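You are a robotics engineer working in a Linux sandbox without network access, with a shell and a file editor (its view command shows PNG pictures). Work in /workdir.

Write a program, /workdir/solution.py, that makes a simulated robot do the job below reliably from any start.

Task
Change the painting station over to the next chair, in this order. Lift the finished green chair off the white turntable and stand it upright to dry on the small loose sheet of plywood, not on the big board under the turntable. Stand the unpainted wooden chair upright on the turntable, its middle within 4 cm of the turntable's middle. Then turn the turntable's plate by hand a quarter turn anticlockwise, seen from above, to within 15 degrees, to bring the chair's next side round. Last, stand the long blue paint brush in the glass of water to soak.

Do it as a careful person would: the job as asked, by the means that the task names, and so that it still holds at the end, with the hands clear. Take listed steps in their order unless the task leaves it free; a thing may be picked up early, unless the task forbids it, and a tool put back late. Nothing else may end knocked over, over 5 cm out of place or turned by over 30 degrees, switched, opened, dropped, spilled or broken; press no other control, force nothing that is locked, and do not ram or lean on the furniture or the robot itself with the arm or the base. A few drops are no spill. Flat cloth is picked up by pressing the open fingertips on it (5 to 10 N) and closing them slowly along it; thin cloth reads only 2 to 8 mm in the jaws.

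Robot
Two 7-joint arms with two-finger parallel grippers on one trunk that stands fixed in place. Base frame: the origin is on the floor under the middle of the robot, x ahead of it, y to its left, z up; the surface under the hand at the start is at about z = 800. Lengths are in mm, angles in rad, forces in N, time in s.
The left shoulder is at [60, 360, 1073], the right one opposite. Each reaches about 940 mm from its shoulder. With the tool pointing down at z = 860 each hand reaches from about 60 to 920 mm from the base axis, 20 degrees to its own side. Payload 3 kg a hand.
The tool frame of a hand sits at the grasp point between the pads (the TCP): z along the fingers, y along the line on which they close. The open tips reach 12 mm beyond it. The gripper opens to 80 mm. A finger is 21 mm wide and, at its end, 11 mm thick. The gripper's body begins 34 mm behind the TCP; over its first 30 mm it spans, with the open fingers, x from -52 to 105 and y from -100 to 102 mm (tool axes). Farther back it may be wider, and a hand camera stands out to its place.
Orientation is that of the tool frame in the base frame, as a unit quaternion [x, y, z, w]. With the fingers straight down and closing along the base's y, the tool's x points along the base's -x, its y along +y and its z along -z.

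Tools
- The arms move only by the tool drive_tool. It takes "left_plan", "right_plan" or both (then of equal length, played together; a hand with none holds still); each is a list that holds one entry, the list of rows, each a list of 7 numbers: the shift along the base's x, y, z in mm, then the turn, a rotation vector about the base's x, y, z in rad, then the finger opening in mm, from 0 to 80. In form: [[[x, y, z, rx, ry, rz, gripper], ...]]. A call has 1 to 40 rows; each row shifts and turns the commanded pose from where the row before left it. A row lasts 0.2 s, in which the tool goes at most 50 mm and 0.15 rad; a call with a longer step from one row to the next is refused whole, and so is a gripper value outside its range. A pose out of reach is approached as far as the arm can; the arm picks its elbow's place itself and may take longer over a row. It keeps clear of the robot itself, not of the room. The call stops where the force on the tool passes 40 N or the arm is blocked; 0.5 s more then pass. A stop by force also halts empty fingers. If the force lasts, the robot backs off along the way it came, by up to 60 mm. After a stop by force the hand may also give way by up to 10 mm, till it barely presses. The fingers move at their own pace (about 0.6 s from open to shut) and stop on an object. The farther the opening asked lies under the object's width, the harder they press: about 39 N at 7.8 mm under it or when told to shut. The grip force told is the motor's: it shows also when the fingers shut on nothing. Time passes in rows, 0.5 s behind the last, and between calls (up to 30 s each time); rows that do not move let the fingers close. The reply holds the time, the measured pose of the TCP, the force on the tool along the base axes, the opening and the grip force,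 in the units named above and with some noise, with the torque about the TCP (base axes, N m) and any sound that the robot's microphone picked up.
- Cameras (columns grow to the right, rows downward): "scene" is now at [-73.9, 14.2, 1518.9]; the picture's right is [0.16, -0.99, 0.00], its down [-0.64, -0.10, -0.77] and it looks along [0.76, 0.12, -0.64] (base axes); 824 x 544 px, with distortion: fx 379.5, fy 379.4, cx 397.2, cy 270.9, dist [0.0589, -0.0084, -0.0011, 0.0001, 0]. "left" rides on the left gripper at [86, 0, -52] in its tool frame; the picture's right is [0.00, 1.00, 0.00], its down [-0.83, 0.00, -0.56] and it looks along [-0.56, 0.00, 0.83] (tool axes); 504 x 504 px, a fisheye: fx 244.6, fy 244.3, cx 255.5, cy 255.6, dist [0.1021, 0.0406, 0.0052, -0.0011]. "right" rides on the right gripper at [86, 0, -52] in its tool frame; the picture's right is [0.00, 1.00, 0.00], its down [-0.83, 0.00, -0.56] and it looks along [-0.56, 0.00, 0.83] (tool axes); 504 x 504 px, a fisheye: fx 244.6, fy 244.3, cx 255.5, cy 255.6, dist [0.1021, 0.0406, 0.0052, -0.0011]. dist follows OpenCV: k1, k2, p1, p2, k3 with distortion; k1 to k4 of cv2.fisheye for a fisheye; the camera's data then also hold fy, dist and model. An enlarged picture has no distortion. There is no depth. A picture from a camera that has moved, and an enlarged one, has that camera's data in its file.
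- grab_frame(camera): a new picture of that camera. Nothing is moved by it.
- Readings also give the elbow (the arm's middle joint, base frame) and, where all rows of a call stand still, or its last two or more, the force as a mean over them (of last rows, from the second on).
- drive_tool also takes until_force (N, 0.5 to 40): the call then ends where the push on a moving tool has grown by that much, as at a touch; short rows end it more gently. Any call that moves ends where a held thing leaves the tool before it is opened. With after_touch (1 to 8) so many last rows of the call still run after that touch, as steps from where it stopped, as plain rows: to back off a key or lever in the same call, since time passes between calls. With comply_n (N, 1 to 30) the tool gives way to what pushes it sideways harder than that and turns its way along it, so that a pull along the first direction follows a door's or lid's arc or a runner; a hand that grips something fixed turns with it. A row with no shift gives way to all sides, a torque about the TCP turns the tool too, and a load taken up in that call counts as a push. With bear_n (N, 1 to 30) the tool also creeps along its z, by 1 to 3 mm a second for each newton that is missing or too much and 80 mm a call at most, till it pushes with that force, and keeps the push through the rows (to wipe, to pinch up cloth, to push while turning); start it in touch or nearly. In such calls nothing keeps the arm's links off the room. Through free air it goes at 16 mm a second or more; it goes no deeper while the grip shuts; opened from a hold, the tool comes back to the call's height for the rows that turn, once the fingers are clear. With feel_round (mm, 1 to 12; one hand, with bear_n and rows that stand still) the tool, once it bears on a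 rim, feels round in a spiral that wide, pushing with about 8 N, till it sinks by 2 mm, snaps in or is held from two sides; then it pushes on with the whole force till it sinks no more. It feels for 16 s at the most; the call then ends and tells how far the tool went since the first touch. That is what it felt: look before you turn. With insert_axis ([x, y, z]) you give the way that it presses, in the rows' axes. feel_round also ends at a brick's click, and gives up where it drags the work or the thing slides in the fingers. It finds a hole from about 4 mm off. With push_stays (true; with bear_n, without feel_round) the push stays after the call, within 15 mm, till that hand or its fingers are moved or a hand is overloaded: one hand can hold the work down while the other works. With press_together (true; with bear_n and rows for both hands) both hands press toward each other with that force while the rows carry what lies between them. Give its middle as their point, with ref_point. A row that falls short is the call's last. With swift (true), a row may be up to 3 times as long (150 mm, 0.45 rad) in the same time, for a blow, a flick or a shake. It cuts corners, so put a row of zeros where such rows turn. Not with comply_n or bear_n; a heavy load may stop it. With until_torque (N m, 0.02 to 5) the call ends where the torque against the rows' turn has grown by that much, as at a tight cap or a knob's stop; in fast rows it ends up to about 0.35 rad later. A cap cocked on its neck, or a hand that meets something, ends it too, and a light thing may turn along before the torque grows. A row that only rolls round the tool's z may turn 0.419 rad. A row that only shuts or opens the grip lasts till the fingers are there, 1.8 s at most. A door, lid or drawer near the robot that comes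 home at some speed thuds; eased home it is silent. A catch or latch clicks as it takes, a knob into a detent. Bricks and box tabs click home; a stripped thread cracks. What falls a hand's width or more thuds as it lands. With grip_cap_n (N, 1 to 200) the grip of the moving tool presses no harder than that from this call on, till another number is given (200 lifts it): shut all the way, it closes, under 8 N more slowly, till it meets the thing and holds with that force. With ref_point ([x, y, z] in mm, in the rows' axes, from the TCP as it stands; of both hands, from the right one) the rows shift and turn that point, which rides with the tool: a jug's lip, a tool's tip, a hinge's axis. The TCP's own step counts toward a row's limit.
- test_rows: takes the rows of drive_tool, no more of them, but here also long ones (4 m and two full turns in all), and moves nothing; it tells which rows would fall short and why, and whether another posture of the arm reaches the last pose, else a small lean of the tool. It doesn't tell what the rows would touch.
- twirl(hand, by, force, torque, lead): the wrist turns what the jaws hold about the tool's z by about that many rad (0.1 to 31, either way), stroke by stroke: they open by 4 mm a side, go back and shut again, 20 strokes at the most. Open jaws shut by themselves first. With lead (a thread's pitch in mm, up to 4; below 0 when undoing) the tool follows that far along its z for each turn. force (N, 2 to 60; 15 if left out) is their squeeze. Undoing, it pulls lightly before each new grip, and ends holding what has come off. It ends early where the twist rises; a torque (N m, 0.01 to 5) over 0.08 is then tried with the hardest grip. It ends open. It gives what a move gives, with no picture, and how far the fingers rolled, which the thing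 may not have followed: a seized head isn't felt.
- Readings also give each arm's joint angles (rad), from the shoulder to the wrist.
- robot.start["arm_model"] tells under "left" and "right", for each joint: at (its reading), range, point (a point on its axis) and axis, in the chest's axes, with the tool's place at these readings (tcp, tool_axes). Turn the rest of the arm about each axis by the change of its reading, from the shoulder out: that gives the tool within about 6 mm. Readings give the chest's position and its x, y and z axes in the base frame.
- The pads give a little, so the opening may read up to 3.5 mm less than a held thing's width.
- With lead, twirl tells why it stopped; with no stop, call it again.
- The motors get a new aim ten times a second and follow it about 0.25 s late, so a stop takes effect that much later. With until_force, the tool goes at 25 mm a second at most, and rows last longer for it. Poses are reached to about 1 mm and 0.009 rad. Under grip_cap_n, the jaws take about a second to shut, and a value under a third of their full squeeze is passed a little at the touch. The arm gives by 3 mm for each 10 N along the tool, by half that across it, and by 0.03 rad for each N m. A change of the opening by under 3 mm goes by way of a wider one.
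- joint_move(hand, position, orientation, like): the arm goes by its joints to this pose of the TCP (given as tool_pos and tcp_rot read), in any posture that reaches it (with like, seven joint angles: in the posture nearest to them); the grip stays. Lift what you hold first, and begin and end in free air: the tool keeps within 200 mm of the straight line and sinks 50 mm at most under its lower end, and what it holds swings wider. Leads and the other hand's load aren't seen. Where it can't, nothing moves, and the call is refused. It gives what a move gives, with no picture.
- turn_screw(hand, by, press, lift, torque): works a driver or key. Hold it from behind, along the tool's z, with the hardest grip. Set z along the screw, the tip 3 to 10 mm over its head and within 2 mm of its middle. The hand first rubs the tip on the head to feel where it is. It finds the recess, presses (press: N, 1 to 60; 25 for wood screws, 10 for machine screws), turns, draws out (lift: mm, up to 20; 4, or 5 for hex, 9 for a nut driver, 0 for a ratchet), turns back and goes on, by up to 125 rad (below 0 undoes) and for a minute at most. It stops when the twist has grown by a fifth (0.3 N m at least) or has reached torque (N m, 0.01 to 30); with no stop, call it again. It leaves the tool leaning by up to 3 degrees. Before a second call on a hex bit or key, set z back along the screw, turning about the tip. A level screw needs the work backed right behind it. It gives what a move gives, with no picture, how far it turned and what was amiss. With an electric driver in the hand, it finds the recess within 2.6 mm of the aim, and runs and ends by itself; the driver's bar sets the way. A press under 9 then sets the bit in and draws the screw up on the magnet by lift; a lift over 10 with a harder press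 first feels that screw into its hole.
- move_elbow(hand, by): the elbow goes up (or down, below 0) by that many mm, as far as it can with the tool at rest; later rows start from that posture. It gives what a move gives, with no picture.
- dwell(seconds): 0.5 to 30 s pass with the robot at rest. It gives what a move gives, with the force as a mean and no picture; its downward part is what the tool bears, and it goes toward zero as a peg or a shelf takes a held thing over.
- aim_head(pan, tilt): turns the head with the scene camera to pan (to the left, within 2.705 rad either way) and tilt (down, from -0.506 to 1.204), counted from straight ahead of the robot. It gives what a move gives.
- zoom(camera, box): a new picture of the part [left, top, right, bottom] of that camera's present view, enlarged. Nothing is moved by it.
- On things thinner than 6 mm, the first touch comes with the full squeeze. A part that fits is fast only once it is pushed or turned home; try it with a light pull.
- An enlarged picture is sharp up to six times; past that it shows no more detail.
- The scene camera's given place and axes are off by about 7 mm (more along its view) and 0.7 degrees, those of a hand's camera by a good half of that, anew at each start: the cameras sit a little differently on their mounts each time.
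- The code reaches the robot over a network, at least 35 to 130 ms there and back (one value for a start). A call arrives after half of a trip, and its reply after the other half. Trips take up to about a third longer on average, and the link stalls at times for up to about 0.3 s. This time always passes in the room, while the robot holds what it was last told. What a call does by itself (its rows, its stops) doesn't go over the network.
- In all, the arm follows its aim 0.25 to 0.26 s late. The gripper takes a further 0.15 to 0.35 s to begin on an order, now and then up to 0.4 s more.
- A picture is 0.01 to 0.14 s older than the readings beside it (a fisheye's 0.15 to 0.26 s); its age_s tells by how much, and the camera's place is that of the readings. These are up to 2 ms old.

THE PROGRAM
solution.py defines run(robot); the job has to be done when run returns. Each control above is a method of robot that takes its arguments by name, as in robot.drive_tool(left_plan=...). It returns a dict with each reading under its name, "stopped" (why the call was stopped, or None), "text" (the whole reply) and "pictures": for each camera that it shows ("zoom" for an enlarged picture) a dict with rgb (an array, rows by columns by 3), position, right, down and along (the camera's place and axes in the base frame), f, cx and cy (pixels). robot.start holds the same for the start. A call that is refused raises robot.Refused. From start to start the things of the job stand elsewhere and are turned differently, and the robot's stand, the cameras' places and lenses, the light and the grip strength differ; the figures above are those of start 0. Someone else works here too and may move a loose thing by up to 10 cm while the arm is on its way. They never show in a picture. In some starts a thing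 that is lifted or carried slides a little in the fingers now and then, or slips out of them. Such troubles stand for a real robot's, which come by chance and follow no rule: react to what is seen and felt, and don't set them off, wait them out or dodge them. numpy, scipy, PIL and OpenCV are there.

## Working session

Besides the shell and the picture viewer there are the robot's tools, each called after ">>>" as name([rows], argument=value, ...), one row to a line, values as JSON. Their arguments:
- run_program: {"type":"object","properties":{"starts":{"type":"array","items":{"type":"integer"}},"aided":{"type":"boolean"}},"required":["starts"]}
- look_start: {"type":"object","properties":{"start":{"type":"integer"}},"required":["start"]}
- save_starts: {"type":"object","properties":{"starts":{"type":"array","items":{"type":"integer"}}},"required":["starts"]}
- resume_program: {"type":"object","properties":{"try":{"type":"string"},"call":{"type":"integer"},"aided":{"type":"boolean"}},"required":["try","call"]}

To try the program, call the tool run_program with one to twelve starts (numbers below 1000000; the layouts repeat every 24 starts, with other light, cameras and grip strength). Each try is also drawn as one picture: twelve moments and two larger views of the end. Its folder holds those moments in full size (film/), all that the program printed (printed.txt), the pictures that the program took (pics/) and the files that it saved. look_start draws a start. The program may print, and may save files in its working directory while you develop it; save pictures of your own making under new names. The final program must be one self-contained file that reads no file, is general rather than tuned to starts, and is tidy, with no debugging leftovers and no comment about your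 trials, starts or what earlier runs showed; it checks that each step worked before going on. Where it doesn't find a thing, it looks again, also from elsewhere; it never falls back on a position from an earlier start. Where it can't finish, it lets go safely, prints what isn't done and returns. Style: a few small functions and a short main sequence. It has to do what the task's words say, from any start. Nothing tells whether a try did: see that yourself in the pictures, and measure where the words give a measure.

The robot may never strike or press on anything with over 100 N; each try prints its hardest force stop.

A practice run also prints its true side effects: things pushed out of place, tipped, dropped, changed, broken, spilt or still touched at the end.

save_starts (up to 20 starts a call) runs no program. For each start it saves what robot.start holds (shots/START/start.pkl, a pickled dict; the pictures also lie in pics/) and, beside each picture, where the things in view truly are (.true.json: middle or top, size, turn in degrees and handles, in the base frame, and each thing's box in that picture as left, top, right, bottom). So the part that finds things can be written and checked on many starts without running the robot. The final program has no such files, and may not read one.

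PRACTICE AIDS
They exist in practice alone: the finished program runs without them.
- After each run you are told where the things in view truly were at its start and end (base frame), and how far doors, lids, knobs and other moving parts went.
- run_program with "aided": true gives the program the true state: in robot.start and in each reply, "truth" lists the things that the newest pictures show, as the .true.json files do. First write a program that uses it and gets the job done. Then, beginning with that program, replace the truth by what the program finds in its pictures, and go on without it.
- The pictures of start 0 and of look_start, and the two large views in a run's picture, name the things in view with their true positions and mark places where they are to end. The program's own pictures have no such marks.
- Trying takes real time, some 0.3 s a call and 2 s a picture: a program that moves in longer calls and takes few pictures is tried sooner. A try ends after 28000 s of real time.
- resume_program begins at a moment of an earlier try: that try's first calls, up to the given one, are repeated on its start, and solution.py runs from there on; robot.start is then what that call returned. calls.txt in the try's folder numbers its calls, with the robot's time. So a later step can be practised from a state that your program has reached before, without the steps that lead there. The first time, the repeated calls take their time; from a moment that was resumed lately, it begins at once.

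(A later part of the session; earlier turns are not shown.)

```bash
cd /workdir; cat src/a_geom.py src/b_arm.py src/f_station.py
```

```text
"""Changes the painting station over to the next chair. Lengths in mm, poses as 4x4 matrices."""
import copy
import itertools
from collections import namedtuple
from contextlib import suppress

import cv2
import numpy as np
from scipy.spatial import ConvexHull
from scipy.spatial.distance import cdist
from scipy.spatial.transform import Rotation

X, Y, Z = np.eye(3)
CROSS = np.cross(np.eye(3), np.eye(3)[:, None]).reshape(3, 9)
TABLE_Z, SHEET_Z, BOARD_Z, PLATE_Z = 800.0, 809.0, 809.0, 880.0
PLATE_RADIUS, GLASS_RADIUS, GLASS_HEIGHT = 140.0, 39.0, 92.0
HIGH = PLATE_Z + 185  # above everything on the table
REACH = 1020  # how far from the shoulder things are sought


class Failed(Exception):
    """A step could not be done."""


# ---------------------------------------------------------------- geometry

def unit(v):
    return v / (np.linalg.norm(v, axis=-1, keepdims=True) + 1e-12)


def pose(position=(0, 0, 0), turn=(0, 0, 0)):
    """Pose (or poses) from a position and a rotation vector."""
    position, turn = np.broadcast_arrays(np.array(position, float), np.array(turn, float))
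    angle = np.linalg.norm(turn, axis=-1)[..., None, None] + 1e-12
    K = (turn @ CROSS).reshape(turn.shape + (3,)) / angle
    T = np.zeros(position.shape[:-1] + (4, 4))
    T[..., :3, :3] = np.eye(3) + np.sin(angle) * K + (1 - np.cos(angle)) * K @ K
    T[..., :3, 3], T[..., 3, 3] = position, 1
    return T


def spin(axis, degrees):
    return pose(turn=np.multiply.outer(np.radians(degrees), axis))


def frame(position, y, z):
    """Pose with the given z axis and, as nearly as may be, the given y axis."""
    x = unit(np.cross(y, z))
    return np.vstack([np.column_stack([x, np.cross(unit(z), x), unit(z), position]), [0, 0, 0, 1]])


def moved(T, points):
    return points @ np.swapaxes(T[..., :3, :3], -1, -2) + T[..., None, :3, 3]


def apart(A, B, points):
    """How far the points lie apart, at most, between two poses."""
    return np.linalg.norm(moved(A, points) - moved(B, points), axis=-1).max(-1)


def rotation_vector(R):
    sines = R.reshape(R.shape[:-2] + (9,)) @ CROSS.T / 2
    cosine = (np.trace(R, axis1=-2, axis2=-1) - 1) / 2
    if cosine.min() < -0.9999:
        return Rotation.from_matrix(R).as_rotvec()
    return unit(sines) * np.arctan2(np.linalg.norm(sines, axis=-1), cosine)[..., None]


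def turn_between(A, B):
    """Rotation vector, in base axes, that takes A's orientation to B's."""
    return rotation_vector(B[..., :3, :3] @ np.swapaxes(A[..., :3, :3], -1, -2))


def heading(T):
    """Degrees by which a pose is turned about the vertical."""
    return np.degrees(np.arctan2(T[1, 0], T[0, 0]))


def is_level(T):
    return T[2, 2] > 0.9999


def line(A, B, step=20.0, step_turn=0.08):
    """Evenly spaced poses from A (left out) to B; for rows of poses, equally many in each row."""
    A, B = np.broadcast_arrays(A, B)
    shift, turn = (B - A)[..., None, :3, 3], turn_between(A, B)[..., None, :]
    count = int(max(np.linalg.norm(shift, axis=-1).max() / step, np.linalg.norm(turn, axis=-1).max() / step_turn)) + 1
    share = np.arange(1, count + 1)[:, None] / count
    return pose(A[..., None, :3, 3] + share * shift, share * turn) @ pose(turn=turn_between(np.eye(4), A)[..., None, :])


def hoisted(T, points, level):
    """The poses raised, where need be, till none of their points is under the level."""
    return pose(np.maximum(0, level - moved(T, points)[..., 2].min(-1))[..., None] * Z) @ T


def cheapest(costs, surcharge, rivals=5):
    """Index and sum of the least cost plus surcharge(index), among the first few that have a finite one."""
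    totals = {}
    for i in np.argsort(costs):
        if len(totals) >= rivals or costs[i] >= min(totals.values(), default=np.inf):
            break
        total = costs[i] + surcharge(i)
        if np.isfinite(total):
            totals[i] = total
    return min(totals.items(), key=lambda item: item[1], default=(None, np.inf))


def grid(*axes):
    return np.stack(np.meshgrid(*axes, indexing='ij'), -1).reshape(-1, len(axes))


def box_skin(low, high, step):
    """Points on the surface of a box."""
    points = grid(*[np.linspace(a, b, int(abs(b - a) / step) + 2) for a, b in zip(low, high)])
    return points[(np.isclose(points, low) | np.isclose(points, high)).any(1)]


# ---------------------------------------------------------------- the arm

PALM = np.vstack([box_skin((-33, -101, -100), (33, 101, -34), 17), box_skin((-55, -72, -100), (-40, 72, -56), 25),
                  box_skin((50, -22, -85), (97, 22, -48), 20), box_skin((105, -20, -95), (114, 20, -72), 25)])


def fingers(opening):
    """Points on both fingers, in the tool frame."""
    one = np.vstack([box_skin((-10.5, 0, -8), (10.5, 11, 12), 11), box_skin((-10.5, 4, -34), (10.5, 24, -20), 14)])
    one = one + Y * opening / 2
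    return np.vstack([one, one * (1, -1, 1)])


HAND = np.vstack([PALM, fingers(80)])


class Arm:
    """Kinematics of one arm and its moves; the robot's last reply is kept in `state`."""

    def __init__(self, robot, side):
        model = robot.start['arm_model'][side]
        chest = np.array(robot.start['chest position'])
        self.robot, self.side, self.state, self.opening = robot, side, robot.start, 80.0
        self.home, self.axes = np.array(model['at']), unit(np.array(model['axis']))
        self.points = model['point'] + chest
        self.low, self.high = np.array(model['range']).T + [[0.06], [-0.06]]
        self.low[3] = 0.52
        self.tool_home = frame(model['tcp'] + chest, *np.array(model['tool_axes'])[1:])
        self.shoulder, self.wall = self.points[0], None

    def read(self, name):
        return np.array(self.state[f'{self.side}_{name}'])

    @property
    def tool(self):
        return pose(self.read('tool_pos'), Rotation.from_quat(self.read('tcp_rot')).as_rotvec())

    @property
    def joints(self):
        return self.read('joint angles')

    def forward(self, q):
        """Tool poses, joint places and joint axes for rows of joint angles."""
        links = pose(self.points, (q - self.home)[..., None] * self.axes) @ pose(-self.points)
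        for j in range(1, 7):
            links[:, j] = links[:, j - 1] @ links[:, j]
        places, axes = moved(links, self.points[:, None])[:, :, 0], (links[..., :3, :3] @ self.axes[..., None])[..., 0]
        return links[:, 6] @ self.tool_home, places, axes

    def solve(self, targets, q, rounds=6, relax=0.0):
        """Joint angles near q that reach the targets, and which do; relax draws them off the limits and the wall."""
        for _ in range(rounds):
            tool, places, axes = self.forward(q)
            error = np.hstack([(targets[:, :3, 3] - tool[:, :3, 3]) / 300, turn_between(tool, targets)])
            J = np.concatenate([np.cross(axes, tool[:, None, :3, 3] - places) / 300, axes], 2).transpose(0, 2, 1)
            wish = relax * (np.clip(q, self.low + 0.5, self.high - 0.5) - q - q * (0, 0, 0.4, 0, 0.1, 0, 0))
            for j, margin, pull in ((3, 180, 0.005), (5, 160, 0.02)) if relax and self.wall is not None else ():
                joint, outward = places[:, j:j + 1], self.wall[:3, 1]
                crowded = np.clip((margin - (joint - self.wall[:3, 3]) @ outward) / 100, 0, 1)
                wish[:, :j] += relax * pull * crowded * (np.cross(axes[:, :j], joint - places[:, :j]) @ outward)
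            damping = (1e-4 + 0.05 * (error ** 2).sum(1))[:, None, None] * np.eye(6)
            step = wish + (J.mT @ np.linalg.solve(J @ J.mT + damping, error[..., None] - J @ wish[..., None]))[..., 0]
            q = np.clip(q + step / np.maximum(1, np.abs(step).max(1, keepdims=True) / 0.5), self.low, self.high)
        return q, np.linalg.norm(error, axis=1) < 0.006

    def strain(self, q):
        """How awkward the postures are."""
        tight = np.maximum(0, 1 - np.minimum(q - self.low, self.high - q) / 0.4)
        return (tight ** 2).sum(-1) + 0.15 * q[..., 2] ** 2 + 0.08 * q[..., 4] ** 2

    def postures(self, targets):
        """For each target the easiest posture, and its strain (inf where out of reach)."""
        seeds = np.tile(self.home, (3 * len(targets), 1))
        seeds[:, 6] = np.tile(self.low[6] + np.array([0.15, 0.5, 0.85]) * (self.high[6] - self.low[6]), len(targets))
        goals = np.repeat(targets, 3, 0)
        q, reached = self.solve(goals, self.solve(goals, seeds, 24, 0.4)[0])
        strain = np.where(reached, self.strain(q), np.inf).reshape(-1, 3)
        return q.reshape(-1, 3, 7)[np.arange(len(targets)), strain.argmin(1)], strain.min(1)

    def follow(self, q, stops):
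        """Joint angles along straight moves from postures q through rows of stops, and each way's effort (or inf)."""
        paths = np.concatenate([line(a, b, 35, 0.14) for a, b in zip(stops, stops[1:])], 1)
        tracks = np.tile(np.broadcast_to(q, (len(paths), 7))[:, None], (1, paths.shape[1] + 1, 1))
        able = np.ones(len(paths), bool)
        for k in range(paths.shape[1]):
            if able.any():
                tracks[able, k + 1], reached = self.solve(paths[able, k], tracks[able, k], 4)
                able[able] = reached
        steps = np.linalg.norm(np.diff(tracks, axis=1), axis=2)
        return tracks, np.where(able & (steps.max(1) < 0.7), self.strain(tracks).max(1) + 0.15 * steps.sum(1), np.inf)

    def balls(self, q):
        """Centres and radii of balls that cover the arm from the upper arm to the flange."""
        tool, places, axes = self.forward(q)
        elbow, wrist, last, along = places[:, 3], places[:, 5], places[:, 6], tool[:, :3, 2]
        centres = [places[:, 2], elbow + 30 * axes[:, 3], elbow - 30 * axes[:, 3], wrist + 35 * axes[:, 5],
                   wrist - 35 * axes[:, 5]] + [elbow + s * (wrist - elbow) for s in (0.25, 0.5, 0.75)]
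        centres += [tool[:, :3, 3] - back * along for back in (130, 170, 210, 240)]
        return np.stack(centres, 1), np.array([65, 65, 65, 58, 58, 78, 78, 78, 52, 52, 52, 50])

    def call(self, name, **arguments):
        try:
            self.state = getattr(self.robot, name)(**arguments)
        except self.robot.Refused as refusal:
            raise Failed(f'a move was refused: {refusal}') from None
        return self.state['stopped']

    def drive(self, path, **options):
        """Leads the tool through the poses; returns why it was stopped, or None."""
        for first in range(0, len(path), 40):
            poses = np.concatenate([[self.tool], path[first:first + 40]])
            rows = np.c_[np.diff(poses[:, :3, 3], axis=0), turn_between(poses[:-1], poses[1:]),
                         np.full(len(poses) - 1, self.opening)]
            if self.call('drive_tool', **{f'{self.side}_plan': [rows.tolist()]}, **options):
                return self.state['stopped']
        return None

    def go(self, target, step=20.0, **options):
        return self.drive(line(self.tool, target, step), **options)

    def reach(self, target, step=20.0, **options):
        """Like go, but the tool has to get there."""
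        if self.go(target, step, **options):
            raise Failed(f"the hand was stopped: {self.state['stopped']}")
        if apart(self.tool, target, HAND) > 8:
            raise Failed('the arm fell short of a pose')

    def grip(self, opening, **options):
        """Moves the fingers and returns the opening that they reach."""
        self.opening = float(opening)
        self.call('drive_tool', **{f'{self.side}_plan': [[[0.0] * 6 + [self.opening]] * 6]}, **options)
        return float(self.read('width'))

    def swing(self, goal):
        """Goes to a posture along the straight way of the joints."""
        start = self.joints
        hops = int(np.abs(goal - start).max() / 0.9) + 1
        for q in np.linspace(start, goal, hops + 1)[1:]:
            tool = self.forward(q[None])[0][0]
            if self.call('joint_move', hand=self.side, position=tool[:3, 3].tolist(), like=q.tolist(),
                         orientation=Rotation.from_matrix(tool[:3, :3]).as_quat().tolist()):
                raise Failed(f"the arm was stopped on its way: {self.state['stopped']}")



# ---------------------------------------------------------------- the room, and moving in it

class Room:
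    """What is known of the things on the table, and the working (right) arm's way among them."""

    def __init__(self, robot):
        self.robot, self.arm, self.idle = robot, Arm(robot, 'right'), Arm(robot, 'left')
        self.green, self.wooden = make_chair('green chair', 'green'), make_chair('wooden chair', 'wood')
        self.turntable, self.sheet, self.glass, self.brush = make_turntable(), make_sheet(), make_glass(), make_brush()
        self.things = [self.turntable, self.sheet, self.glass, self.brush, self.green, self.wooden]
        self.wall, (self.board, self.others, self.brink) = make_wall(), make_fittings()

    def point(self, ahead, aside, z=TABLE_Z):
        """The point that far along the wall from the shoulder, and that far out from it."""
        return moved(self.wall.pose, np.array([[ahead, aside, z - TABLE_Z]]))[0]

    def obstacles(self, but=None):
        things = [self.wall, self.others, self.turntable, self.glass, self.brush, self.green, self.wooden]
        return [thing for thing in things if thing.pose is not None and thing is not but]

    def clearances(self, q, opening, touched=None, ignored=None, floor=TABLE_Z):
        """Distances of the arm and hand from each obstacle (columns), for rows of joint angles."""
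        tools = self.arm.forward(q)[0]
        centres, radii = self.arm.balls(q)
        points = np.concatenate([centres, moved(tools, PALM), moved(tools, fingers(opening))], 1)
        balls, solid = len(radii), len(radii) + len(PALM)
        radii = np.r_[radii, np.zeros(points.shape[1] - balls)]
        heights = points[..., 2] - radii
        gaps = [heights[:, :balls] - max(floor, TABLE_Z + 25), heights[:, :solid] - floor - 10,
                heights - floor + (40 if touched else 0)]
        for thing in self.obstacles(ignored):
            gaps.append((thing.distance(points) - radii)[:, :solid if thing is touched else None])
        off_base = points[:, 8:] - self.arm.shoulder
        off_base[..., 2] = np.maximum(off_base[..., 2], 0)
        gaps.append(np.linalg.norm(off_base, axis=2) - radii[8:] - 130)
        other, other_radii = self.idle.balls(self.idle.joints[None])
        other = np.vstack([other[0], self.idle.shoulder - np.outer([0, 150, 300], Z)])
        few = np.r_[:balls, balls:len(radii):6]
        between = cdist(other, points[:, few].reshape(-1, 3)) - np.r_[other_radii + 25, 160, 110, 110][:, None]
        gaps.append(between.min(0).reshape(len(q), -1) - radii[few])
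        return np.stack([gap.min(1) for gap in gaps], 1)

    def load_clearances(self, q, thing, hold, sag):
        """The same for a thing that the tool holds at that pose; it may slide down in the jaws by sag."""
        points = moved(self.arm.forward(q)[0] @ np.linalg.inv(hold), thing.edges[::3, 0])
        points = np.concatenate([points, points - sag * Z], 1)
        gaps = [points[..., 2] - TABLE_Z - 15] + [other.distance(points) for other in self.obstacles(thing)]
        return np.stack([gap.min(1) for gap in gaps], 1) - 8

    def crowding(self, thing, poses):
        """How closely other things, steps in the table's surface and its edge hem the thing in at each pose."""
        points = moved(poses, thing.edges[::3, 0])
        reaches = [(other, 150) for other in self.obstacles(thing)]
        reaches += [(other, 45) for other in (self.board, self.sheet, self.brink)]
        return sum(np.maximum(0, 1 - other.distance(points).min(1) / reach) ** 2 for other, reach in reaches)

    def on_step(self, tools, opening):
        """At which tool poses a finger would come down on the board or the sheet, short of its depth."""
        tips = moved(tools, fingers(opening + 8)) + 4 * Z
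        return np.minimum(self.board.distance(tips), self.sheet.distance(tips)).min(-1) < 0

    def route(self, goal):
        """Postures by which the empty hand gets to the goal posture, high above the table."""
        arm, ends = self.arm, np.array([self.arm.joints, goal])
        want = self.clearances(ends, 80, floor=HIGH - 40).min(1) - 2
        shifts = [self.wall.pose[:3, :3] @ s for s in ([-30, 30, 60], [-70, 90, 130], [-150, 200, 200])]
        tools = arm.forward(ends)[0]
        outs, ins = [[[]] + [[q] for q in arm.solve(pose(shifts) @ tool, np.tile(end, (3, 1)), 12)[0]]
                     for end, tool in zip(ends, tools)]
        middle = arm.forward(ends.mean(0, keepdims=True))[0]
        middle[0, :3, 3] = self.point(430, 420, 1250)
        hubs = [[], list(arm.solve(middle, ends.mean(0, keepdims=True), 20, 0.3)[0])]
        for hub, (out, into) in itertools.product(hubs, sorted(itertools.product(range(4), repeat=2), key=sum)):
            stops = [ends[0]] + outs[out] + hub + ins[into] + [goal]
            way = np.vstack([np.linspace(a, b, int(np.abs(b - a).max() / 0.07) + 2) for a, b in zip(stops, stops[1:])])
            off = np.linalg.norm(arm.forward(way)[0][:, None, :3, 3] - tools[:, :3, 3], axis=2)
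            if (self.clearances(way, 80, floor=HIGH - 40).min(1) > np.minimum(30, (want + 0.1 * off).min(1))).all():
                return stops[1:]
        return None

    def rise(self):
        """Lifts the hand above everything on the table."""
        high = hoisted(self.arm.tool, HAND, HIGH + 5)
        if high[2, 3] > self.arm.tool[2, 3] + 8:
            self.arm.go(high, step=30)

    def travel(self, goal):
        self.rise()
        stops = self.route(goal)
        if stops is None:
            raise Failed('there is no free way for the arm')
        for q in stops:
            self.arm.swing(q)

    def park_idle_arm(self):
        idle = self.idle
        idle.go(pose(max(0, 1200 - idle.tool[2, 3]) * Z) @ idle.tool, step=40)
        idle.swing(idle.postures((pose(idle.shoulder + (130, 250, 150)) @ spin(Y, 180))[None])[0][0])


def tightness(gaps, from_here=False):
    """Cost of passing obstacles at these distances (rows along a way); inf if it comes too near one."""
    if (gaps < (np.minimum(6, gaps[0] - 6) if from_here else 6)).any():
        return np.inf
    return float(((np.clip(36 - gaps.min(0), 0, 30) / 30) ** 2).sum())
```

```bash
cd /workdir; cat src/c_things.py src/g_eyes.py
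```

```text
# ---------------------------------------------------------------- shapes of the things

# The tool's pose on a thing, the opening to come with, the width that the jaws should read, and a cost.
Grasp = namedtuple('Grasp', 'tool opening width cost')


def box(low, high):
    return grid(*zip(low, high))


def ring(radius, z, count=36):
    angles = np.arange(count) * 2 * np.pi / count
    return np.c_[radius * np.cos(angles), radius * np.sin(angles), np.full(count, z)]


def slab(x0, x1, *levels):
    """Corners of a part from x0 to x1 wide, given by levels (z, least y, greatest y)."""
    return np.array([(x, y, z) for x in (x0, x1) for z, *ys in levels for y in ys], float)


def creases(corners, step):
    """Points along the sharp edges of a convex part, each with the edge's direction."""
    hull, points = ConvexHull(corners), []
    for i, j in zip(np.repeat(range(len(hull.simplices)), 3), hull.neighbors.ravel()):
        if i < j and hull.equations[i, :3] @ hull.equations[j, :3] < 0.8:
            a, b = corners[np.intersect1d(hull.simplices[i], hull.simplices[j])]
            count = int(np.linalg.norm(b - a) / step) + 1
            points += [(a + (b - a) * (k + 0.5) / count, unit(b - a)) for k in range(count)]
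    return np.array(points)


class Thing:
    """A shape of convex parts, with its pose once it has been seen.

    probes: (points, the cue that they should show, weight); heart: (point, cue) that is sure to show;
    steps: mm and degrees between the poses that a search tries; rests: the ways in which it may lie;
    sure: the score from which a sighting is believed; outlined: whether its outline is fitted too;
    bars: ends of its straight members, along which the picture's edges should run.
    """

    def __init__(self, name, parts, probes=(), heart=(np.zeros(3), None), steps=(4, 360), sure=0.5, outlined=True,
                 grasps=(), rests=(), bars=()):
        self.name, self.probes, self.heart, self.steps, self.sure = name, probes, heart, steps, sure
        self.outlined, self.grasps, self.rests, self.bars = outlined, list(grasps), rests, np.array(bars)
        self.pose = self.missed_at = self.hold = None
        self.corners = np.vstack(parts)
        self.edges = np.vstack([creases(part, np.ptp(self.corners, axis=0).sum() / 70) for part in parts])
        self.faces = [np.unique(ConvexHull(part).equations.round(4), axis=0) for part in parts]

    def shift(self, A, B):
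        """How far the thing's corners lie apart between two poses; a round thing's turn doesn't count."""
        return apart(A, B, self.corners if self.steps[1] < 360 else np.zeros((1, 3)))

    def distance(self, points):
        """How far the points lie outside the thing."""
        local = self.pose[:3, :3].T @ (points.reshape(-1, 3) - self.pose[:3, 3]).T
        gaps = np.maximum(self.corners.min(0)[:, None] - local, local - self.corners.max(0)[:, None]).max(0)
        near = gaps < 110
        gaps[near] = np.min([(faces[:, :3] @ local[:, near] + faces[:, 3:]).max(0) for faces in self.faces], axis=0)
        return gaps.reshape(points.shape[:-1])

    def covers(self, eye, points):
        """Which rays from the eye through the points meet the thing; all in its own frame."""
        met = np.zeros(len(points), bool)
        for faces in self.faces:
            slope = (points - eye) @ faces[:, :3].T
            reach = -(faces[:, :3] @ eye + faces[:, 3]) / np.where(slope == 0, 1e-9, slope)
            met |= np.where(slope < 0, reach, 0).max(1) < np.where(slope >= 0, reach, np.inf).min(1)
        return met


def mirrored(parts, axis=X):
    return parts + [part * (1 - 2 * axis) for part in parts]


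def back_y(z):
    """Middle of a chair's leaning back at a height."""
    return -25.7 - 0.158 * (z - 70)


def make_chair(name, cue):
    """A chair that faces along its y, with its origin on the floor."""
    parts = [box((-34, -28, 60.5), (34, 43, 69.5))]
    parts += mirrored([box((24, 31.5, 0), (33.5, 41.5, 60.5)), slab(24, 33.3, (0, -29, -20), (69.5, -31.2, -20.2)),
                       slab(24, 33, (69.5, -31.2, -20.2), (167, -45.2, -37))])
    rails = (105.5, 130.5, 153)
    parts += [slab(-24, 24, *[(h, back_y(h) - 2, back_y(h) + 2) for h in (z - 7, z + 7)]) for z in rails]
    legs = grid((-28.5, 28.5), (-25, 36.5), (12, 30, 48))
    back = np.vstack([grid((-28.5, 28.5), [0], (85, 105, 125, 145, 162)), grid((-12, 12), [0], rails)])
    back += np.outer(back_y(back[:, 2]), Y)
    air = np.array([(x, back_y(z), z) for x, z in [(0, 85), (-10, 85), (10, 85), (0, 180), (-20, 184), (20, 184)]])
    air = np.vstack([air, grid((-54, 54), [-34], (110, 150)), grid((-20, 20), (-8, -62), (135, 160))])
    probes = [(legs, cue, 0.3), (back, cue, 0.5), (grid((-22, 0, 22), (-10, 30), [68]), cue, 0.2), (air, cue, -0.15)]
    rests = [spin(Y, 90), spin(Y, -90), spin(X, 84.5), spin(X, -129), spin(X, -90)]
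    bars = [[(28.5, back_y(z), z) for z in zs] for zs in ((72, 120), (120, 167))] + [[(34, -28, 65), (34, 43, 65)]]
    bars = mirrored([np.array(bar) for bar in bars + [[(28.5, y, 0), (28.5, y, 58)] for y in (-25, 36.5)]])
    bars += [[(-24, y, z), (24, y, z)] for y, z in [(43, 65), (-28, 65)] + [(back_y(z), z) for z in rails]]
    return Thing(name, parts, probes, (np.array([0, 8, 67]), cue.replace('wood', 'warm')), (6, 10), 0.66,
                 grasps=chair_grasps(), rests=rests, bars=bars)


def chair_grasps():
    """Grasps on one post, across both, across the seat, on its edge and on a leg; most suit only a fallen chair."""
    up, front, grasps = unit(Z - 0.158 * Y), unit(Y + 0.158 * Z), []
    for lean, side in itertools.product(range(0, 136, 15), (-1, 1)):
        c, s = np.cos(np.radians(lean)), side * np.sin(np.radians(lean))
        for z, cost in [(145 - 18 * s * s, 0.0), (153, 0.9) if lean < 70 else (100, 0.3)]:
            grasps.append((frame((side * 28, back_y(z), z), front, -c * up - s * X), 44, 8, cost))
            grasps.append((frame((0, back_y(z), z) - 2 * s * front, X, -c * up - s * front), 80, 67, cost + 0.5))
        if 75 <= lean <= 90:
            grasps.append((frame((0, back_y(141), 141) + 3 * s * front, X, -c * up - s * front), 80, 67, 1.6))
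        if lean >= 30:
            grasps.append((frame((0, 31 if side > 0 else -20, 63), X, -c * Z - s * Y), 80, 67, 1.0))
        if lean >= 45:
            grasps.append((frame((side * 27, 5, 65), Z, -c * Y - s * X), 36, 9, 1.0))
        if 60 <= lean <= 120:
            grasps.append((frame((0, 36 if side > 0 else -21, 65), Z, -c * X - s * Y), 30, 9, 1.2))
        if lean >= 45 and lean % 30:
            for one, y in ((-1, -25), (1, 36.5)):
                grasps.append((frame((side * 28.5, y, 28), Y, c * Z - s * X), 36, 10, 1.6))
                grasps.append((frame((one * 28.5, 36.5 if side > 0 else -25, 28), X, c * Z - s * Y), 36, 10, 1.6))
    return [Grasp(tool @ spin(Z, roll), *rest) for tool, *rest in grasps for roll in (0, 180)]


def make_brush():
    """A brush along its x, bristles at the positive end."""
    def rod(*stations):
        return np.vstack([ring(radius, x, 6)[:, [2, 0, 1]] for x, radius in stations])

    def on_axis(*xs):
        return grid(xs, [0], [0])

    handle = np.linspace(-106, 51, 14)
    probes = [(on_axis(*handle), 'blue', 0.6), (grid(handle[::2], (-13, 13), [0]), 'blue', -0.5),
              (on_axis(-114, -120, -132, 59, 65, 75), 'blue', -0.3), (on_axis(92, 98, 104), 'warm', 0.4),
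              (grid((90, 102), (-13, 13), [0]), 'warm', -0.12), (on_axis(62, 72, 82), 'warm', -0.12)]
    grasps = [Grasp(pose((x, 0, -3)) @ spin(Y, pitch) @ frame((-10.5 * np.sign(pitch), 0, 12), Y * flip, -Z),
                    34, 6, cost + abs(pitch) / 30)
              for x, cost in ((-37, 0.0), (-52, 0.9), (-76, 1.8), (-20, 0.2), (5, 0.4), (35, 0.6), (60, 0.9), (80, 1.3))
              for pitch in (0, -15, 15, -30, 30) for flip in (1, -1)]
    return Thing('brush', [rod((-111, 1.3), (-80, 2.2), (26, 4.2), (94, 2.9), (112.5, 1.2))], probes,
                 (np.zeros(3), 'blue'), (3, 3), 0.7, False, grasps)


def make_sheet():
    def border(margin):
        a, b = 112.5 + margin, 82 + margin
        return np.vstack([grid(np.linspace(-100, 100, 6), (-b, b), [9]), grid((-a, a), np.linspace(-70, 70, 5), [9])])

    probes = [(border(-9), 'warm', 0.7), (grid((-60, 0, 60), (-35, 35), [9]), 'warm', 0.3), (border(14), 'warm', -1.3)]
    return Thing('plywood sheet', [box((-112.5, -82, 0), (112.5, 82, 9))], probes, (9 * Z, 'warm'), (10, 6), 0.62)


def make_glass():
    probes = [(ring(GLASS_RADIUS - 0.7, GLASS_HEIGHT - 1), 'thin line', 0.9),
              (ring(48, GLASS_HEIGHT, 18), 'thin line', -0.4), (ring(29, GLASS_HEIGHT, 12), 'thin line', -0.2),
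              (ring(24, 66, 10), 'water', 0.5), (ring(62, 66, 14), 'water', -0.5)]
    return Thing('glass', [np.vstack([ring(36, 0, 12), ring(GLASS_RADIUS + 2, GLASS_HEIGHT, 12)])], probes,
                 steps=(3, 360), sure=0.63, outlined=False)


def make_turntable():
    probes = [(ring(120, 16), 'blue', 0.8), (ring(70, 80, 12), 'blue', -1.5),
              (ring(PLATE_RADIUS - 12, 80, 24), 'pale', 0.4), (ring(PLATE_RADIUS + 12, 80, 24), 'warm', 0.4),
              (ring(PLATE_RADIUS, 74), 'edge', 0.6), (ring(PLATE_RADIUS - 25, 80, 24), 'edge', -0.4)]
    plate = np.vstack([ring(PLATE_RADIUS, 78), ring(PLATE_RADIUS, 64)])
    return Thing('turntable', [plate], probes, steps=(5, 360), sure=0.68)


def make_wall():
    """The wall on the right, which runs along its x; its y points into the room."""
    along = np.linspace(150, 800, 40)
    return Thing('wall', [box((-2000, -500, -900), (3000, 0, 2000))],
                 [(grid(along, [0], [0]), 'crease', 1.0), (grid(along, [45], [0]), 'crease', -0.3)])


def make_fittings():
    """The big board; the control box, teach arm, pots and model table; the space beyond the table's near edge.

    All are placed from the turntable, in the wall's axes.
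    """
    def block(x, y, turn, length, width, height):
        corners = box((-length / 2, -width / 2, -50), (length / 2, width / 2, height))
        return moved(pose((x, y, 0)) @ spin(Z, turn), corners)

    others = [block(62, 298, -46, 150, 140, 78), block(-42, 457, 0, 110, 110, 150), block(-274, 636, 0, 215, 55, 52),
              block(-313, 866, 0, 135, 135, 101), block(-150, 900, 0, 500, 400, 45)]
    return (Thing('board', [block(-11, 181, -46, 540, 482, BOARD_Z - TABLE_Z)]), Thing('other things', others),
            Thing('brink', [block(-880, 400, 0, 400, 2000, 200)]))


def make_pads():
    """The black pads of the open fingers, in the tool frame."""
    inside = grid((-5, 5), (-45, 45), (0, 6))
    outside = np.vstack([grid([0], (-34, 34, -56, 56), [4]), grid([12], (-46, 46), [14]), grid([-12], (-44, 44), [-6])])
    return Thing('finger pads', mirrored([box((-9, 40.3, -4.1), (9, 49, 10))], Y),
                 [(inside, 'black', 1), (outside, 'black', -0.7)])


def make_hand(opening):
    """What the hand hides from its own camera."""
    finger = [box((-12, -2, -10), (12, 14, 14)), slab(-13, 13, (-36, 0, 34), (-8, -2, 17))]
    body = box((-60, -140, -110), (36, 140, -35))
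    return Thing('hand', mirrored([part + Y * opening / 2 for part in finger], Y) + [body])


# Every way in which a fallen chair might lean on something, in steps of 24 degrees.
LEANINGS = [spin(X, tilt) @ spin(Z, tilt + turn) for tilt in range(24, 180, 24)
            for turn in np.linspace(0, 360, int(15 * np.sin(np.radians(tilt))), endpoint=False)]
# The brush's poses when it leans on the rim of the glass, in the glass's frame.
SOAKING = np.concatenate([spin(Z, np.arange(0, 360, 4)) @ pose((foot, 0, 9)) @ spin(Y, slope) @ pose(-112.5 * X)
                          for foot, slope in ((33, 50), (31, 53), (26, 56), (18, 60), (8, 65))])


# ---------------------------------------------------------------- looking for things

class Eyes:
    """Keeps the room's things up to date with the working hand's camera."""

    SURVEY = ((700, 220), (330, 300), (330, 680), (520, 150), (200, 200), (560, 560), (180, 520), (400, 880))

    def __init__(self, room):
        self.room, self.arm, self.mount = room, room.arm, np.eye(4)
        self.places, self.casts, self.taken = [], [], None
        picture = room.robot.start['pictures']['right']
        self.lens = np.linalg.inv(self.arm.tool) @ frame(picture['position'], picture['down'], picture['along'])

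    def look(self):
        """A picture, once the arm is at rest."""
        self.arm.call('dwell', seconds=0.5)
        hand = make_hand(float(self.arm.read('width')))
        hand.pose = self.arm.tool
        picture = self.room.robot.grab_frame(camera='right')['pictures']['right']
        self.casts.append(colour_cast(picture['rgb']))
        usual = np.median(self.casts[:7])
        return View(picture, np.clip(self.casts[-1], usual - 0.02, usual + 0.02), self.mount).past(hand)

    def get_bearings(self):
        """Corrects the camera's mount and finds the wall; while in doubt, it turns right and looks again."""
        arm, mounts, walls = self.arm, [], []
        for count in range(4):
            if count:
                arm.go(pose((0, 20, 20)) @ arm.tool @ spin(Z, 35))
            picture = self.look().picture
            mounts.append(calibrate(picture, arm.tool))
            self.mount, fitted = best_of(mounts)
            walls.append(find_wall(View(picture, self.casts[-1], self.mount), arm.shoulder, arm.tool[:3, 3]))
            wall, score = best_of(walls)
            if fitted > 0.7 and score > 0.48:
                break
        if fitted < 0.5 or score < 0.25:
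            raise Failed('the finger pads or the wall beside the table were not made out')
        self.room.wall.pose = arm.wall = wall

    def look_at(self, point, fresh=False):
        """Moves the camera to see the point; fresh asks for a side that it has not been on lately."""
        room, arm = self.room, self.arm
        room.rise()
        if arm.opening < 80:
            arm.grip(80)
        turns, leans, rolls = grid(np.arange(0, 360, 30), (12, 28, 44), np.arange(0, 360, 90)).T
        aims = pose(point) @ spin(Z, turns) @ spin(Y, 180 - leans) @ spin(Z, rolls)
        under = HIGH + 10 - moved(aims @ spin(X, -14) @ np.linalg.inv(self.lens), HAND)[..., 2].min(1)
        distances = np.maximum(330, under / np.cos(np.radians(leans)))
        cameras = aims @ pose(-distances[:, None] * Z) @ spin(X, -14)
        q, costs = arm.postures(cameras @ np.linalg.inv(self.lens))
        costs += 0.25 * np.linalg.norm(q - arm.joints, axis=1) + np.abs(leans - 28) / 50 + distances / 400
        costs[cameras[:, 0, 3] < arm.shoulder[0] + 80] = np.inf
        for place in self.places[-6:] if fresh else []:
            costs += 3 * np.exp(-(np.linalg.norm(cameras[:, :3, 3] - place, axis=1) / 170) ** 2)
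        for i in np.argsort(costs)[:min(40, np.isfinite(costs).sum())]:
            if room.clearances(q[i][None], 80).min() > 40:
                with suppress(Failed):
                    room.travel(q[i])
                    break
        view = self.look()
        self.places.append(view.camera[:3, 3])
        return view

    def unblocked(self, view, thing):
        """The view without the chairs, which may be in front of any other thing."""
        chairs = (self.room.green, self.room.wooden)
        return view if thing in chairs else view.past(*[chair for chair in chairs if chair.pose is not None])

    def spots(self, thing, radius):
        """Points of the table and what lies flat on it, within a radius of the thing's last place."""
        room, shoulder = self.room, self.arm.shoulder
        across = np.arange(-min(radius, REACH), min(radius, REACH), thing.steps[0])
        spots = grid(across, across, [TABLE_Z]) + (thing.pose[:3, 3] if radius < REACH else shoulder) * (1, 1, 0)
        spots = spots[(room.wall.distance(spots) > 0) & (np.linalg.norm((spots - shoulder)[:, :2], axis=1) < REACH)]
        for support, top in ((room.sheet, SHEET_Z), (room.board, BOARD_Z), (room.turntable, PLATE_Z)):
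            if support.pose is not None and thing.grasps:
                spots[support.distance(spots * (1, 1, 0) + (top - 5) * Z) < 0, 2] = top
        return spots

    def search(self, view, thing, radius, guesses=()):
        """Best pose of the thing in plain view, and its score; with guesses of its pose it may have fallen too."""
        def weighed(at, score):
            if at is None:
                return at, score
            far = max(0.0, np.linalg.norm(at[:3, 3] - view.camera[:3, 3]) - 500)
            return at, score - 0.4 * (1 - view.share(thing, at)) - far / 1500 - 0.05 * (not is_level(at))

        view, spots = self.unblocked(view, thing), self.spots(thing, radius)
        spots = spots[view.shows(spots + 40 * Z)]
        best = weighed(*spot(view, thing, resting(view, thing, spots, np.eye(4))))
        if guesses and thing.outlined:
            best = best_of([best] + [weighed(*settle(view, thing, guess)) for guess in guesses])
            expected = best[1] > thing.sure and is_level(best[0]) and thing.shift(best[0], guesses[0]) < 25
            if not expected and best[1] < thing.sure + 0.17:
                best = best_of([best, weighed(*spot_fallen(view, thing, spots))])
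        elif guesses and best[1] < thing.sure:
            at, score = spot(view, thing, self.room.glass.pose @ SOAKING)
            best = best_of([best, (at, score + 0.28)])  # the bristles don't show under water
        return best

    def survey(self):
        """Looks over the table till every thing has been seen for sure."""
        room = self.room
        scores = {thing: thing.sure for thing in room.things}
        for count, place in enumerate(2 * self.SURVEY):
            view = self.look_at(room.point(*place), fresh=count >= len(self.SURVEY))
            for thing in room.things:
                at, score = self.search(view, thing, np.inf)
                if score > scores[thing]:
                    thing.pose, scores[thing] = at, score
            missing = [thing.name for thing in room.things if thing.pose is None]
            doubtful = any(scores[thing] < thing.sure + 0.1 for thing in room.things)
            if count >= (5 if doubtful else 2) and not missing:
                origin = frame(room.turntable.pose[:3, 3], room.wall.pose[:3, 1], Z)
                room.board.pose = room.others.pose = room.brink.pose = origin
                return
        raise Failed('not found: ' + ', '.join(missing))

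    def track(self, view, thing):
        """Finds the thing in the picture at its last place, or else near it; tells whether it did."""
        view = self.unblocked(view, thing)
        at, score = settle(view, thing, thing.pose)
        benefit = 0.13 + 0.3 * (1 - view.share(thing, at)) if thing.shift(at, thing.pose) < 15 else 0.0
        if score + benefit < thing.sure + 0.2:
            nearby = spot(view, thing, resting(view, thing, self.spots(thing, 130), np.eye(4)))
            (at, score), benefit = best_of([(at, score + benefit), nearby]), 0.0
        if score + benefit > thing.sure:
            thing.pose = at
        return thing.pose is at

    def notice(self, view, *but):
        """Keeps track of the other loose things that are in plain view."""
        for thing in self.room.things[1:]:
            if thing not in but and view.share(thing, thing.pose) > 0.85:
                self.track(view, thing)

    def locate(self, thing):
        """Finds the thing anew, round its last place and then all over; a doubtful sighting needs a second one."""
        near = np.minimum(moved(thing.pose, thing.corners).mean(0), (np.inf, np.inf, PLATE_Z + 50))
        guesses = [thing.pose]
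        for count, point in enumerate([near] * 3 + [self.room.point(*place) for place in self.SURVEY]):
            for again in (False, True):
                view = self.look_at(point, fresh=count > 0 or again)
                at, score = self.search(view, thing, (150, 280)[count] if count < 2 else np.inf, guesses)
                agreed = at is not None and any(thing.shift(guess, at) < 25 for guess in guesses)
                if score <= thing.sure - 0.1 * (agreed and thing.outlined):
                    break
                thing.pose, point = at, moved(at, thing.corners).mean(0)
                if agreed or score > thing.sure + 0.17:
                    self.notice(view, thing)
                    return
                guesses.append(at)
        raise Failed(f'the {thing.name} was not found')

    def note_hold(self, chair):
        """Remembers how a chair that has just been taken sits in the jaws, and how its edges look there."""
        view = self.look()
        self.taken = chair.hold.tool, view.maps['grain'], view.clear > view.past(chair).clear

    def hold_of(self, view, chair):
        """The tool's pose on the held chair; if it no longer looks as it did when taken, it has slid or swung."""
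        tool, (hold, edges, inside) = self.arm.tool, self.taken
        starts = [tool @ np.linalg.inv(hold)]

        def sighting(start):
            at, score = match(view, chair, start, (6, 1.5, 6, 0.02, 0.15, 0.02), hold)
            shown = min(1, len(silhouette(view, chair, at)[0]) / 60)
            return at, score - 0.25 * (1 - shown) - chair.shift(at, starts[0]) / 800

        if likeness(edges[inside], view.maps['grain'][inside]) < 0.8:
            starts += [tool @ np.linalg.inv(chair.hold.tool), *slips(view, chair, tool, hold)]
        best = best_of(map(sighting, starts))
        for _ in range(2):
            best = best_of([best, sighting(best[0])])
        at, score = best
        return np.linalg.solve(at, tool) if score > 0.4 else chair.hold.tool
```

View /workdir/runs/038_start240/film.png

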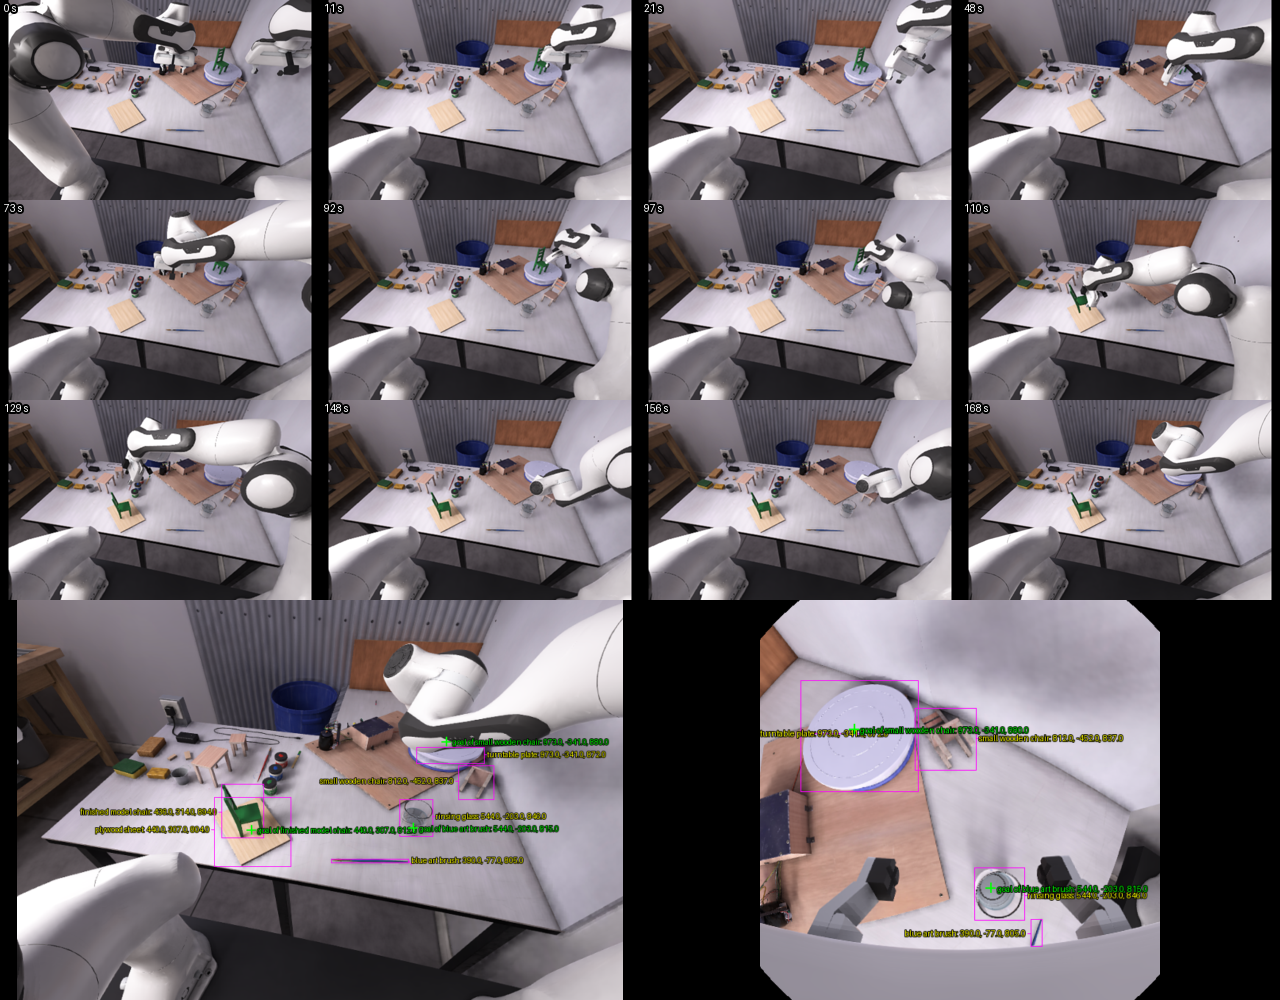

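```bash
cd /workdir; cat dev/util.py | head -120; cat dev/z_debug.py | head -120; cat dev/z_resume.py
```

```text
import sys,pickle,json,time,glob,os; sys.path.insert(0,'/workdir/dev')
from lib import *
np.set_printoptions(suppress=True,precision=2,linewidth=200)
def start(i):
    class Rb: pass
    Rb.start=pickle.load(open(f'/workdir/shots/{i}/start.pkl','rb')); T={}
    for c in ['scene','left','right']:
        for t in json.load(open(f'/workdir/shots/{i}/pics/000_{c}.true.json'))['things']: T[t['name']]=t
    if 'turntable' not in T and 'turntable plate' in T: T['turntable']={'top':list(np.array(T['turntable plate']['centre'])+8*Z),'yaw':0}
    return Rb,T
def true_wall(T):
    p=T['turntable plate']; c=np.array(p['centre']); f=unit(c-p['handles'][0]); return frame(c*(1,1,0)+800*Z-187*np.cross(Z,f),np.cross(Z,f),Z)
def draw(view,things,scale=2,crop=None):
    im=cv2.resize(view.picture['rgb'],None,fx=scale,fy=scale,interpolation=cv2.INTER_CUBIC); al=[]
    for th,at in things:
        p,_=silhouette(view,th,at)
        if len(p)==0: continue
        uv=(view.project(moved(at,p))+.5)*scale-.5; al.append(uv)
        for u in uv: cv2.circle(im,tuple(u.round().astype(int)),1,(255,0,0),-1)
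    if crop and al:
        al=np.vstack(al); a=np.maximum(al.min(0)-crop,0).astype(int); b=(al.max(0)+crop).astype(int); im=im[a[1]:b[1],a[0]:b[0]]
    return im
def sheet(ims,cols,h,out='/workdir/dev/m0.png'):
    ims=[cv2.resize(i if i.ndim==3 else np.dstack([(np.clip(i,0,1)*255).astype(np.uint8)]*3),(max(1,int(i.shape[1]*h/i.shape[0])),h),interpolation=cv2.INTER_AREA) for i in ims]
    rows=[np.hstack(ims[i:i+cols]) for i in range(0,len(ims),cols)]; w=max(r.shape[1] for r in rows)
    cv2.imwrite(out,np.vstack([np.pad(r,((0,0),(0,w-r.shape[1]),(0,0))) for r in rows])[...,::-1])

NAMES={'green':'finished model chair','wooden':'small wooden chair','sheet':'plywood sheet','glass':'rinsing glass','brush':'blue art brush','turntable':'turntable'}
def truth_poses(T):
    out={}
    for k,n in NAMES.items():
        if n not in T: continue
        t=T[n]; c=np.array(t.get('centre',t.get('top')),float); yaw=t.get('yaw',t.get('yaw_deg',t.get('turn',0)))
        z={'green':c[2]-85,'wooden':c[2]-85,'sheet':800,'glass':800,'brush':c[2],'turntable':800}[k]
        out[k]=pose((c[0],c[1],z))@spin(Z,yaw)
    return out
def views(run):
    out,mount,wall=pickle.load(open(run+'/views.pkl','rb')); vs=[]; u=np.median([colour_cast(p['rgb']) for p,_ in out])
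    for p,tool in out:
        h=make_hand(80); h.pose=tool; vs.append(View(p,np.clip(colour_cast(p['rgb']),u-.02,u+.02),mount).past(h))
    return vs,mount,wall
def true_room(i):
    Rb,T=start(i); TP=truth_poses(T); room=Room(Rb); room.wall.pose=true_wall(T)@pose(4*Y)
    for k,v in TP.items(): getattr(room,k).pose=v
    room.turntable.pose=pose(room.turntable.pose[:3,3]); room.glass.pose=pose(room.glass.pose[:3,3])
    room.idle.state=dict(Rb.start); room.idle.state['left_joint angles']=[-0.57,-0.9,-0.33,2.46,-0.25,1.56,-0.78]
    room.arm.wall=room.wall.pose; room.board.pose=room.others.pose=room.brink.pose=frame(room.turntable.pose[:3,3],room.wall.pose[:3,1],Z)
    return room
import functools
@functools.cache
def usual(run): return np.median([colour_cast(cv2.imdecode(pickle.load(open(f,'rb'))['png'],1)) for f in sorted(glob.glob(f'/workdir/runs/{run}/view*.pkl'))[:7]])
def load(run,k):
    d=pickle.load(open(f'/workdir/runs/{run}/view{k:02d}.pkl','rb')); p=dict(d['picture']); p['rgb']=cv2.imdecode(d['png'],1)
    h=make_hand(d['width']); h.pose=d['tool']; u=usual(run); v=View(p,np.clip(colour_cast(p['rgb']),u-.02,u+.02),d['mount']).past(h); v.d=d; v.TP=truth_poses(d['truth']); return v
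THINGS=dict(green=make_chair('green chair','green'),wooden=make_chair('wooden chair','wood'),brush=make_brush(),sheet=make_sheet(),glass=make_glass(),turntable=make_turntable())
BACK=pose(-70*Z)


# ---- development logging
import pickle, time
np.set_printoptions(suppress=True, precision=1, linewidth=220)
_LOG = open('log.txt', 'w'); _T0 = time.time(); _TRUTH = {}; _N = [0, 0]; _VIEWS = []
_NAMES = {'green chair': 'finished model chair', 'wooden chair': 'small wooden chair', 'plywood sheet': 'plywood sheet', 'glass': 'rinsing glass', 'brush': 'blue art brush', 'turntable': 'turntable'}
def _log(*a): print(f'[{time.time() - _T0:4.0f}]', *a, file=_LOG, flush=True)
def _desc(thing, at):
    if at is None: return 'none'
    c = moved(at, np.array([[0, 0, {'g': 85, 'w': 85}.get(thing.name[0], 0) if 'chair' in thing.name else 0]]))[0]
    s = f'{c} yaw {heading(at):.1f} tilt {np.degrees(np.arccos(np.clip(at[2, 2], -1, 1))):.1f}'
    t = _TRUTH.get(_NAMES.get(thing.name))
    if t: s += f"  TRUE {t.get('centre', t.get('top'))} yaw {t.get('yaw')} tilt {t.get('tilt')}"
    return s
def _wrap(cls, name, after):
    old = getattr(cls, name) if cls else globals()[name]
    def new(*a, **k):
        try:
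            r = old(*a, **k)
        except Exception as e:
            _log(name, 'RAISED', repr(e)); raise
        after(r, *a, **k); return r
    setattr(cls, name, new) if cls else globals().__setitem__(name, new)
def _call(r, arm, name, **k):
    _N[0] += 1
    if name != 'dwell':
        s = arm.state
        _log(f'  #{_N[0]}', name[:5], arm.side[0], 't', s['t'], arm.read('tool_pos'), 'F', arm.read('ft_force'), 'w', arm.read('width'), {a: b for a, b in k.items() if a in ('until_force', 'bear_n')} or '', (s['stopped'] or '')[:110], [x for x in s if 'reach' in x] or '')
_wrap(Arm, 'call', _call)
_grab = View.__init__
class _Spy:
    def __init__(self, robot): self._r = robot
    def __getattr__(self, n): return getattr(self._r, n)
    def grab_frame(self, **k):
        r = self._r.grab_frame(**k); _N[0] += 1; _TRUTH.clear(); _TRUTH.update({t['name']: t for t in r.get('truth', [])}); return r
def _look(v, eyes):
    p = {k: x for k, x in v.picture.items() if k != 'rgb'}
    _VIEWS.append(dict(picture=p, png=cv2.imencode('.png', v.picture['rgb'])[1], tool=eyes.arm.tool, width=float(eyes.arm.read('width')), mount=eyes.mount, truth=dict(_TRUTH), q=eyes.arm.joints,
                       poses={t.name: t.pose for t in eyes.room.things + [eyes.room.wall]}))
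    pickle.dump(_VIEWS[-1], open(f'view{len(_VIEWS) - 1:02d}.pkl', 'wb')); _log(f'#{_N[0]} VIEW', len(_VIEWS) - 1, 'q', eyes.arm.joints.round(2).tolist())
_wrap(Eyes, 'look', _look)
_print = print
def print(*a, **k):
    _print(*a, **k)
    if 'file' not in k: _print(f'[{time.time() - _T0:4.0f}] SAY', *a, file=_LOG, flush=True)
_wrap(Eyes, 'search', lambda r, e, v, t, rad, *k: (r[1] > t.sure - 0.05 or rad < 1000 or k) and _log('search', t.name, rad, f'{r[1]:.2f}', _desc(t, r[0])))
_wrap(Eyes, 'track', lambda r, e, v, t: _log('track', t.name, r, f'{settle(e.unblocked(v, t), t, t.pose)[1]:.2f}', _desc(t, t.pose)))
_wrap(None, 'likeness', lambda r, a, b: _log(f'likeness {r:.2f} px {len(a)}'))
_wrap(Eyes, 'hold_of', lambda r, e, v, t: (lambda h: _log('hold', t.name, f'shift {t.shift(np.linalg.inv(r), np.linalg.inv(h)):.1f}', _desc(t, e.arm.tool @ np.linalg.inv(r)), 'assumed', _desc(t, e.arm.tool @ np.linalg.inv(h)).split('TRUE')[0]))(e.taken[0]))
_wrap(None, 'plan_move', lambda r, room, t, g: _log('PLAN', t.name, None) if r is None else _log('PLAN', t.name, 'to', r.goals.base.name, r.index is not None and (r[0], t.grasps[r[0]].width, t.grasps[r[0]].tool[:3, 3], 'z', (t.pose @ t.grasps[r[0]].tool)[:3, 2].round(2).tolist())))
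for _n in ('pick', 'put', 'drag_plate', 'push_clear'): _wrap(None, _n, lambda r, *a, _n=_n: _log(_n, 'ok'))
_wrap(Eyes, 'get_bearings', lambda r, e: _log('wall', e.room.wall.pose[:3, 3], heading(e.room.wall.pose).round(1), 'mount', e.mount[:3, 3]))
_run = run
def run(robot):
    try:
        _run(_Spy(robot))
    finally:
        _log('END')

def _resume(robot, run, k):
    robot = _Spy(robot); room = Room(robot); eyes = Eyes(room)
    d = pickle.load(open(f'/workdir/runs/{run}/view{k:02d}.pkl', 'rb'))
    for t in room.things + [room.wall]: t.pose = d['poses'][t.name]
    room.arm.wall = room.wall.pose; eyes.mount = d['mount']
    room.arm.opening = round(float(room.arm.read('width')))
    room.board.pose = room.others.pose = room.brink.pose = frame(room.turntable.pose[:3, 3], room.wall.pose[:3, 1], Z)
    return room, eyes
```

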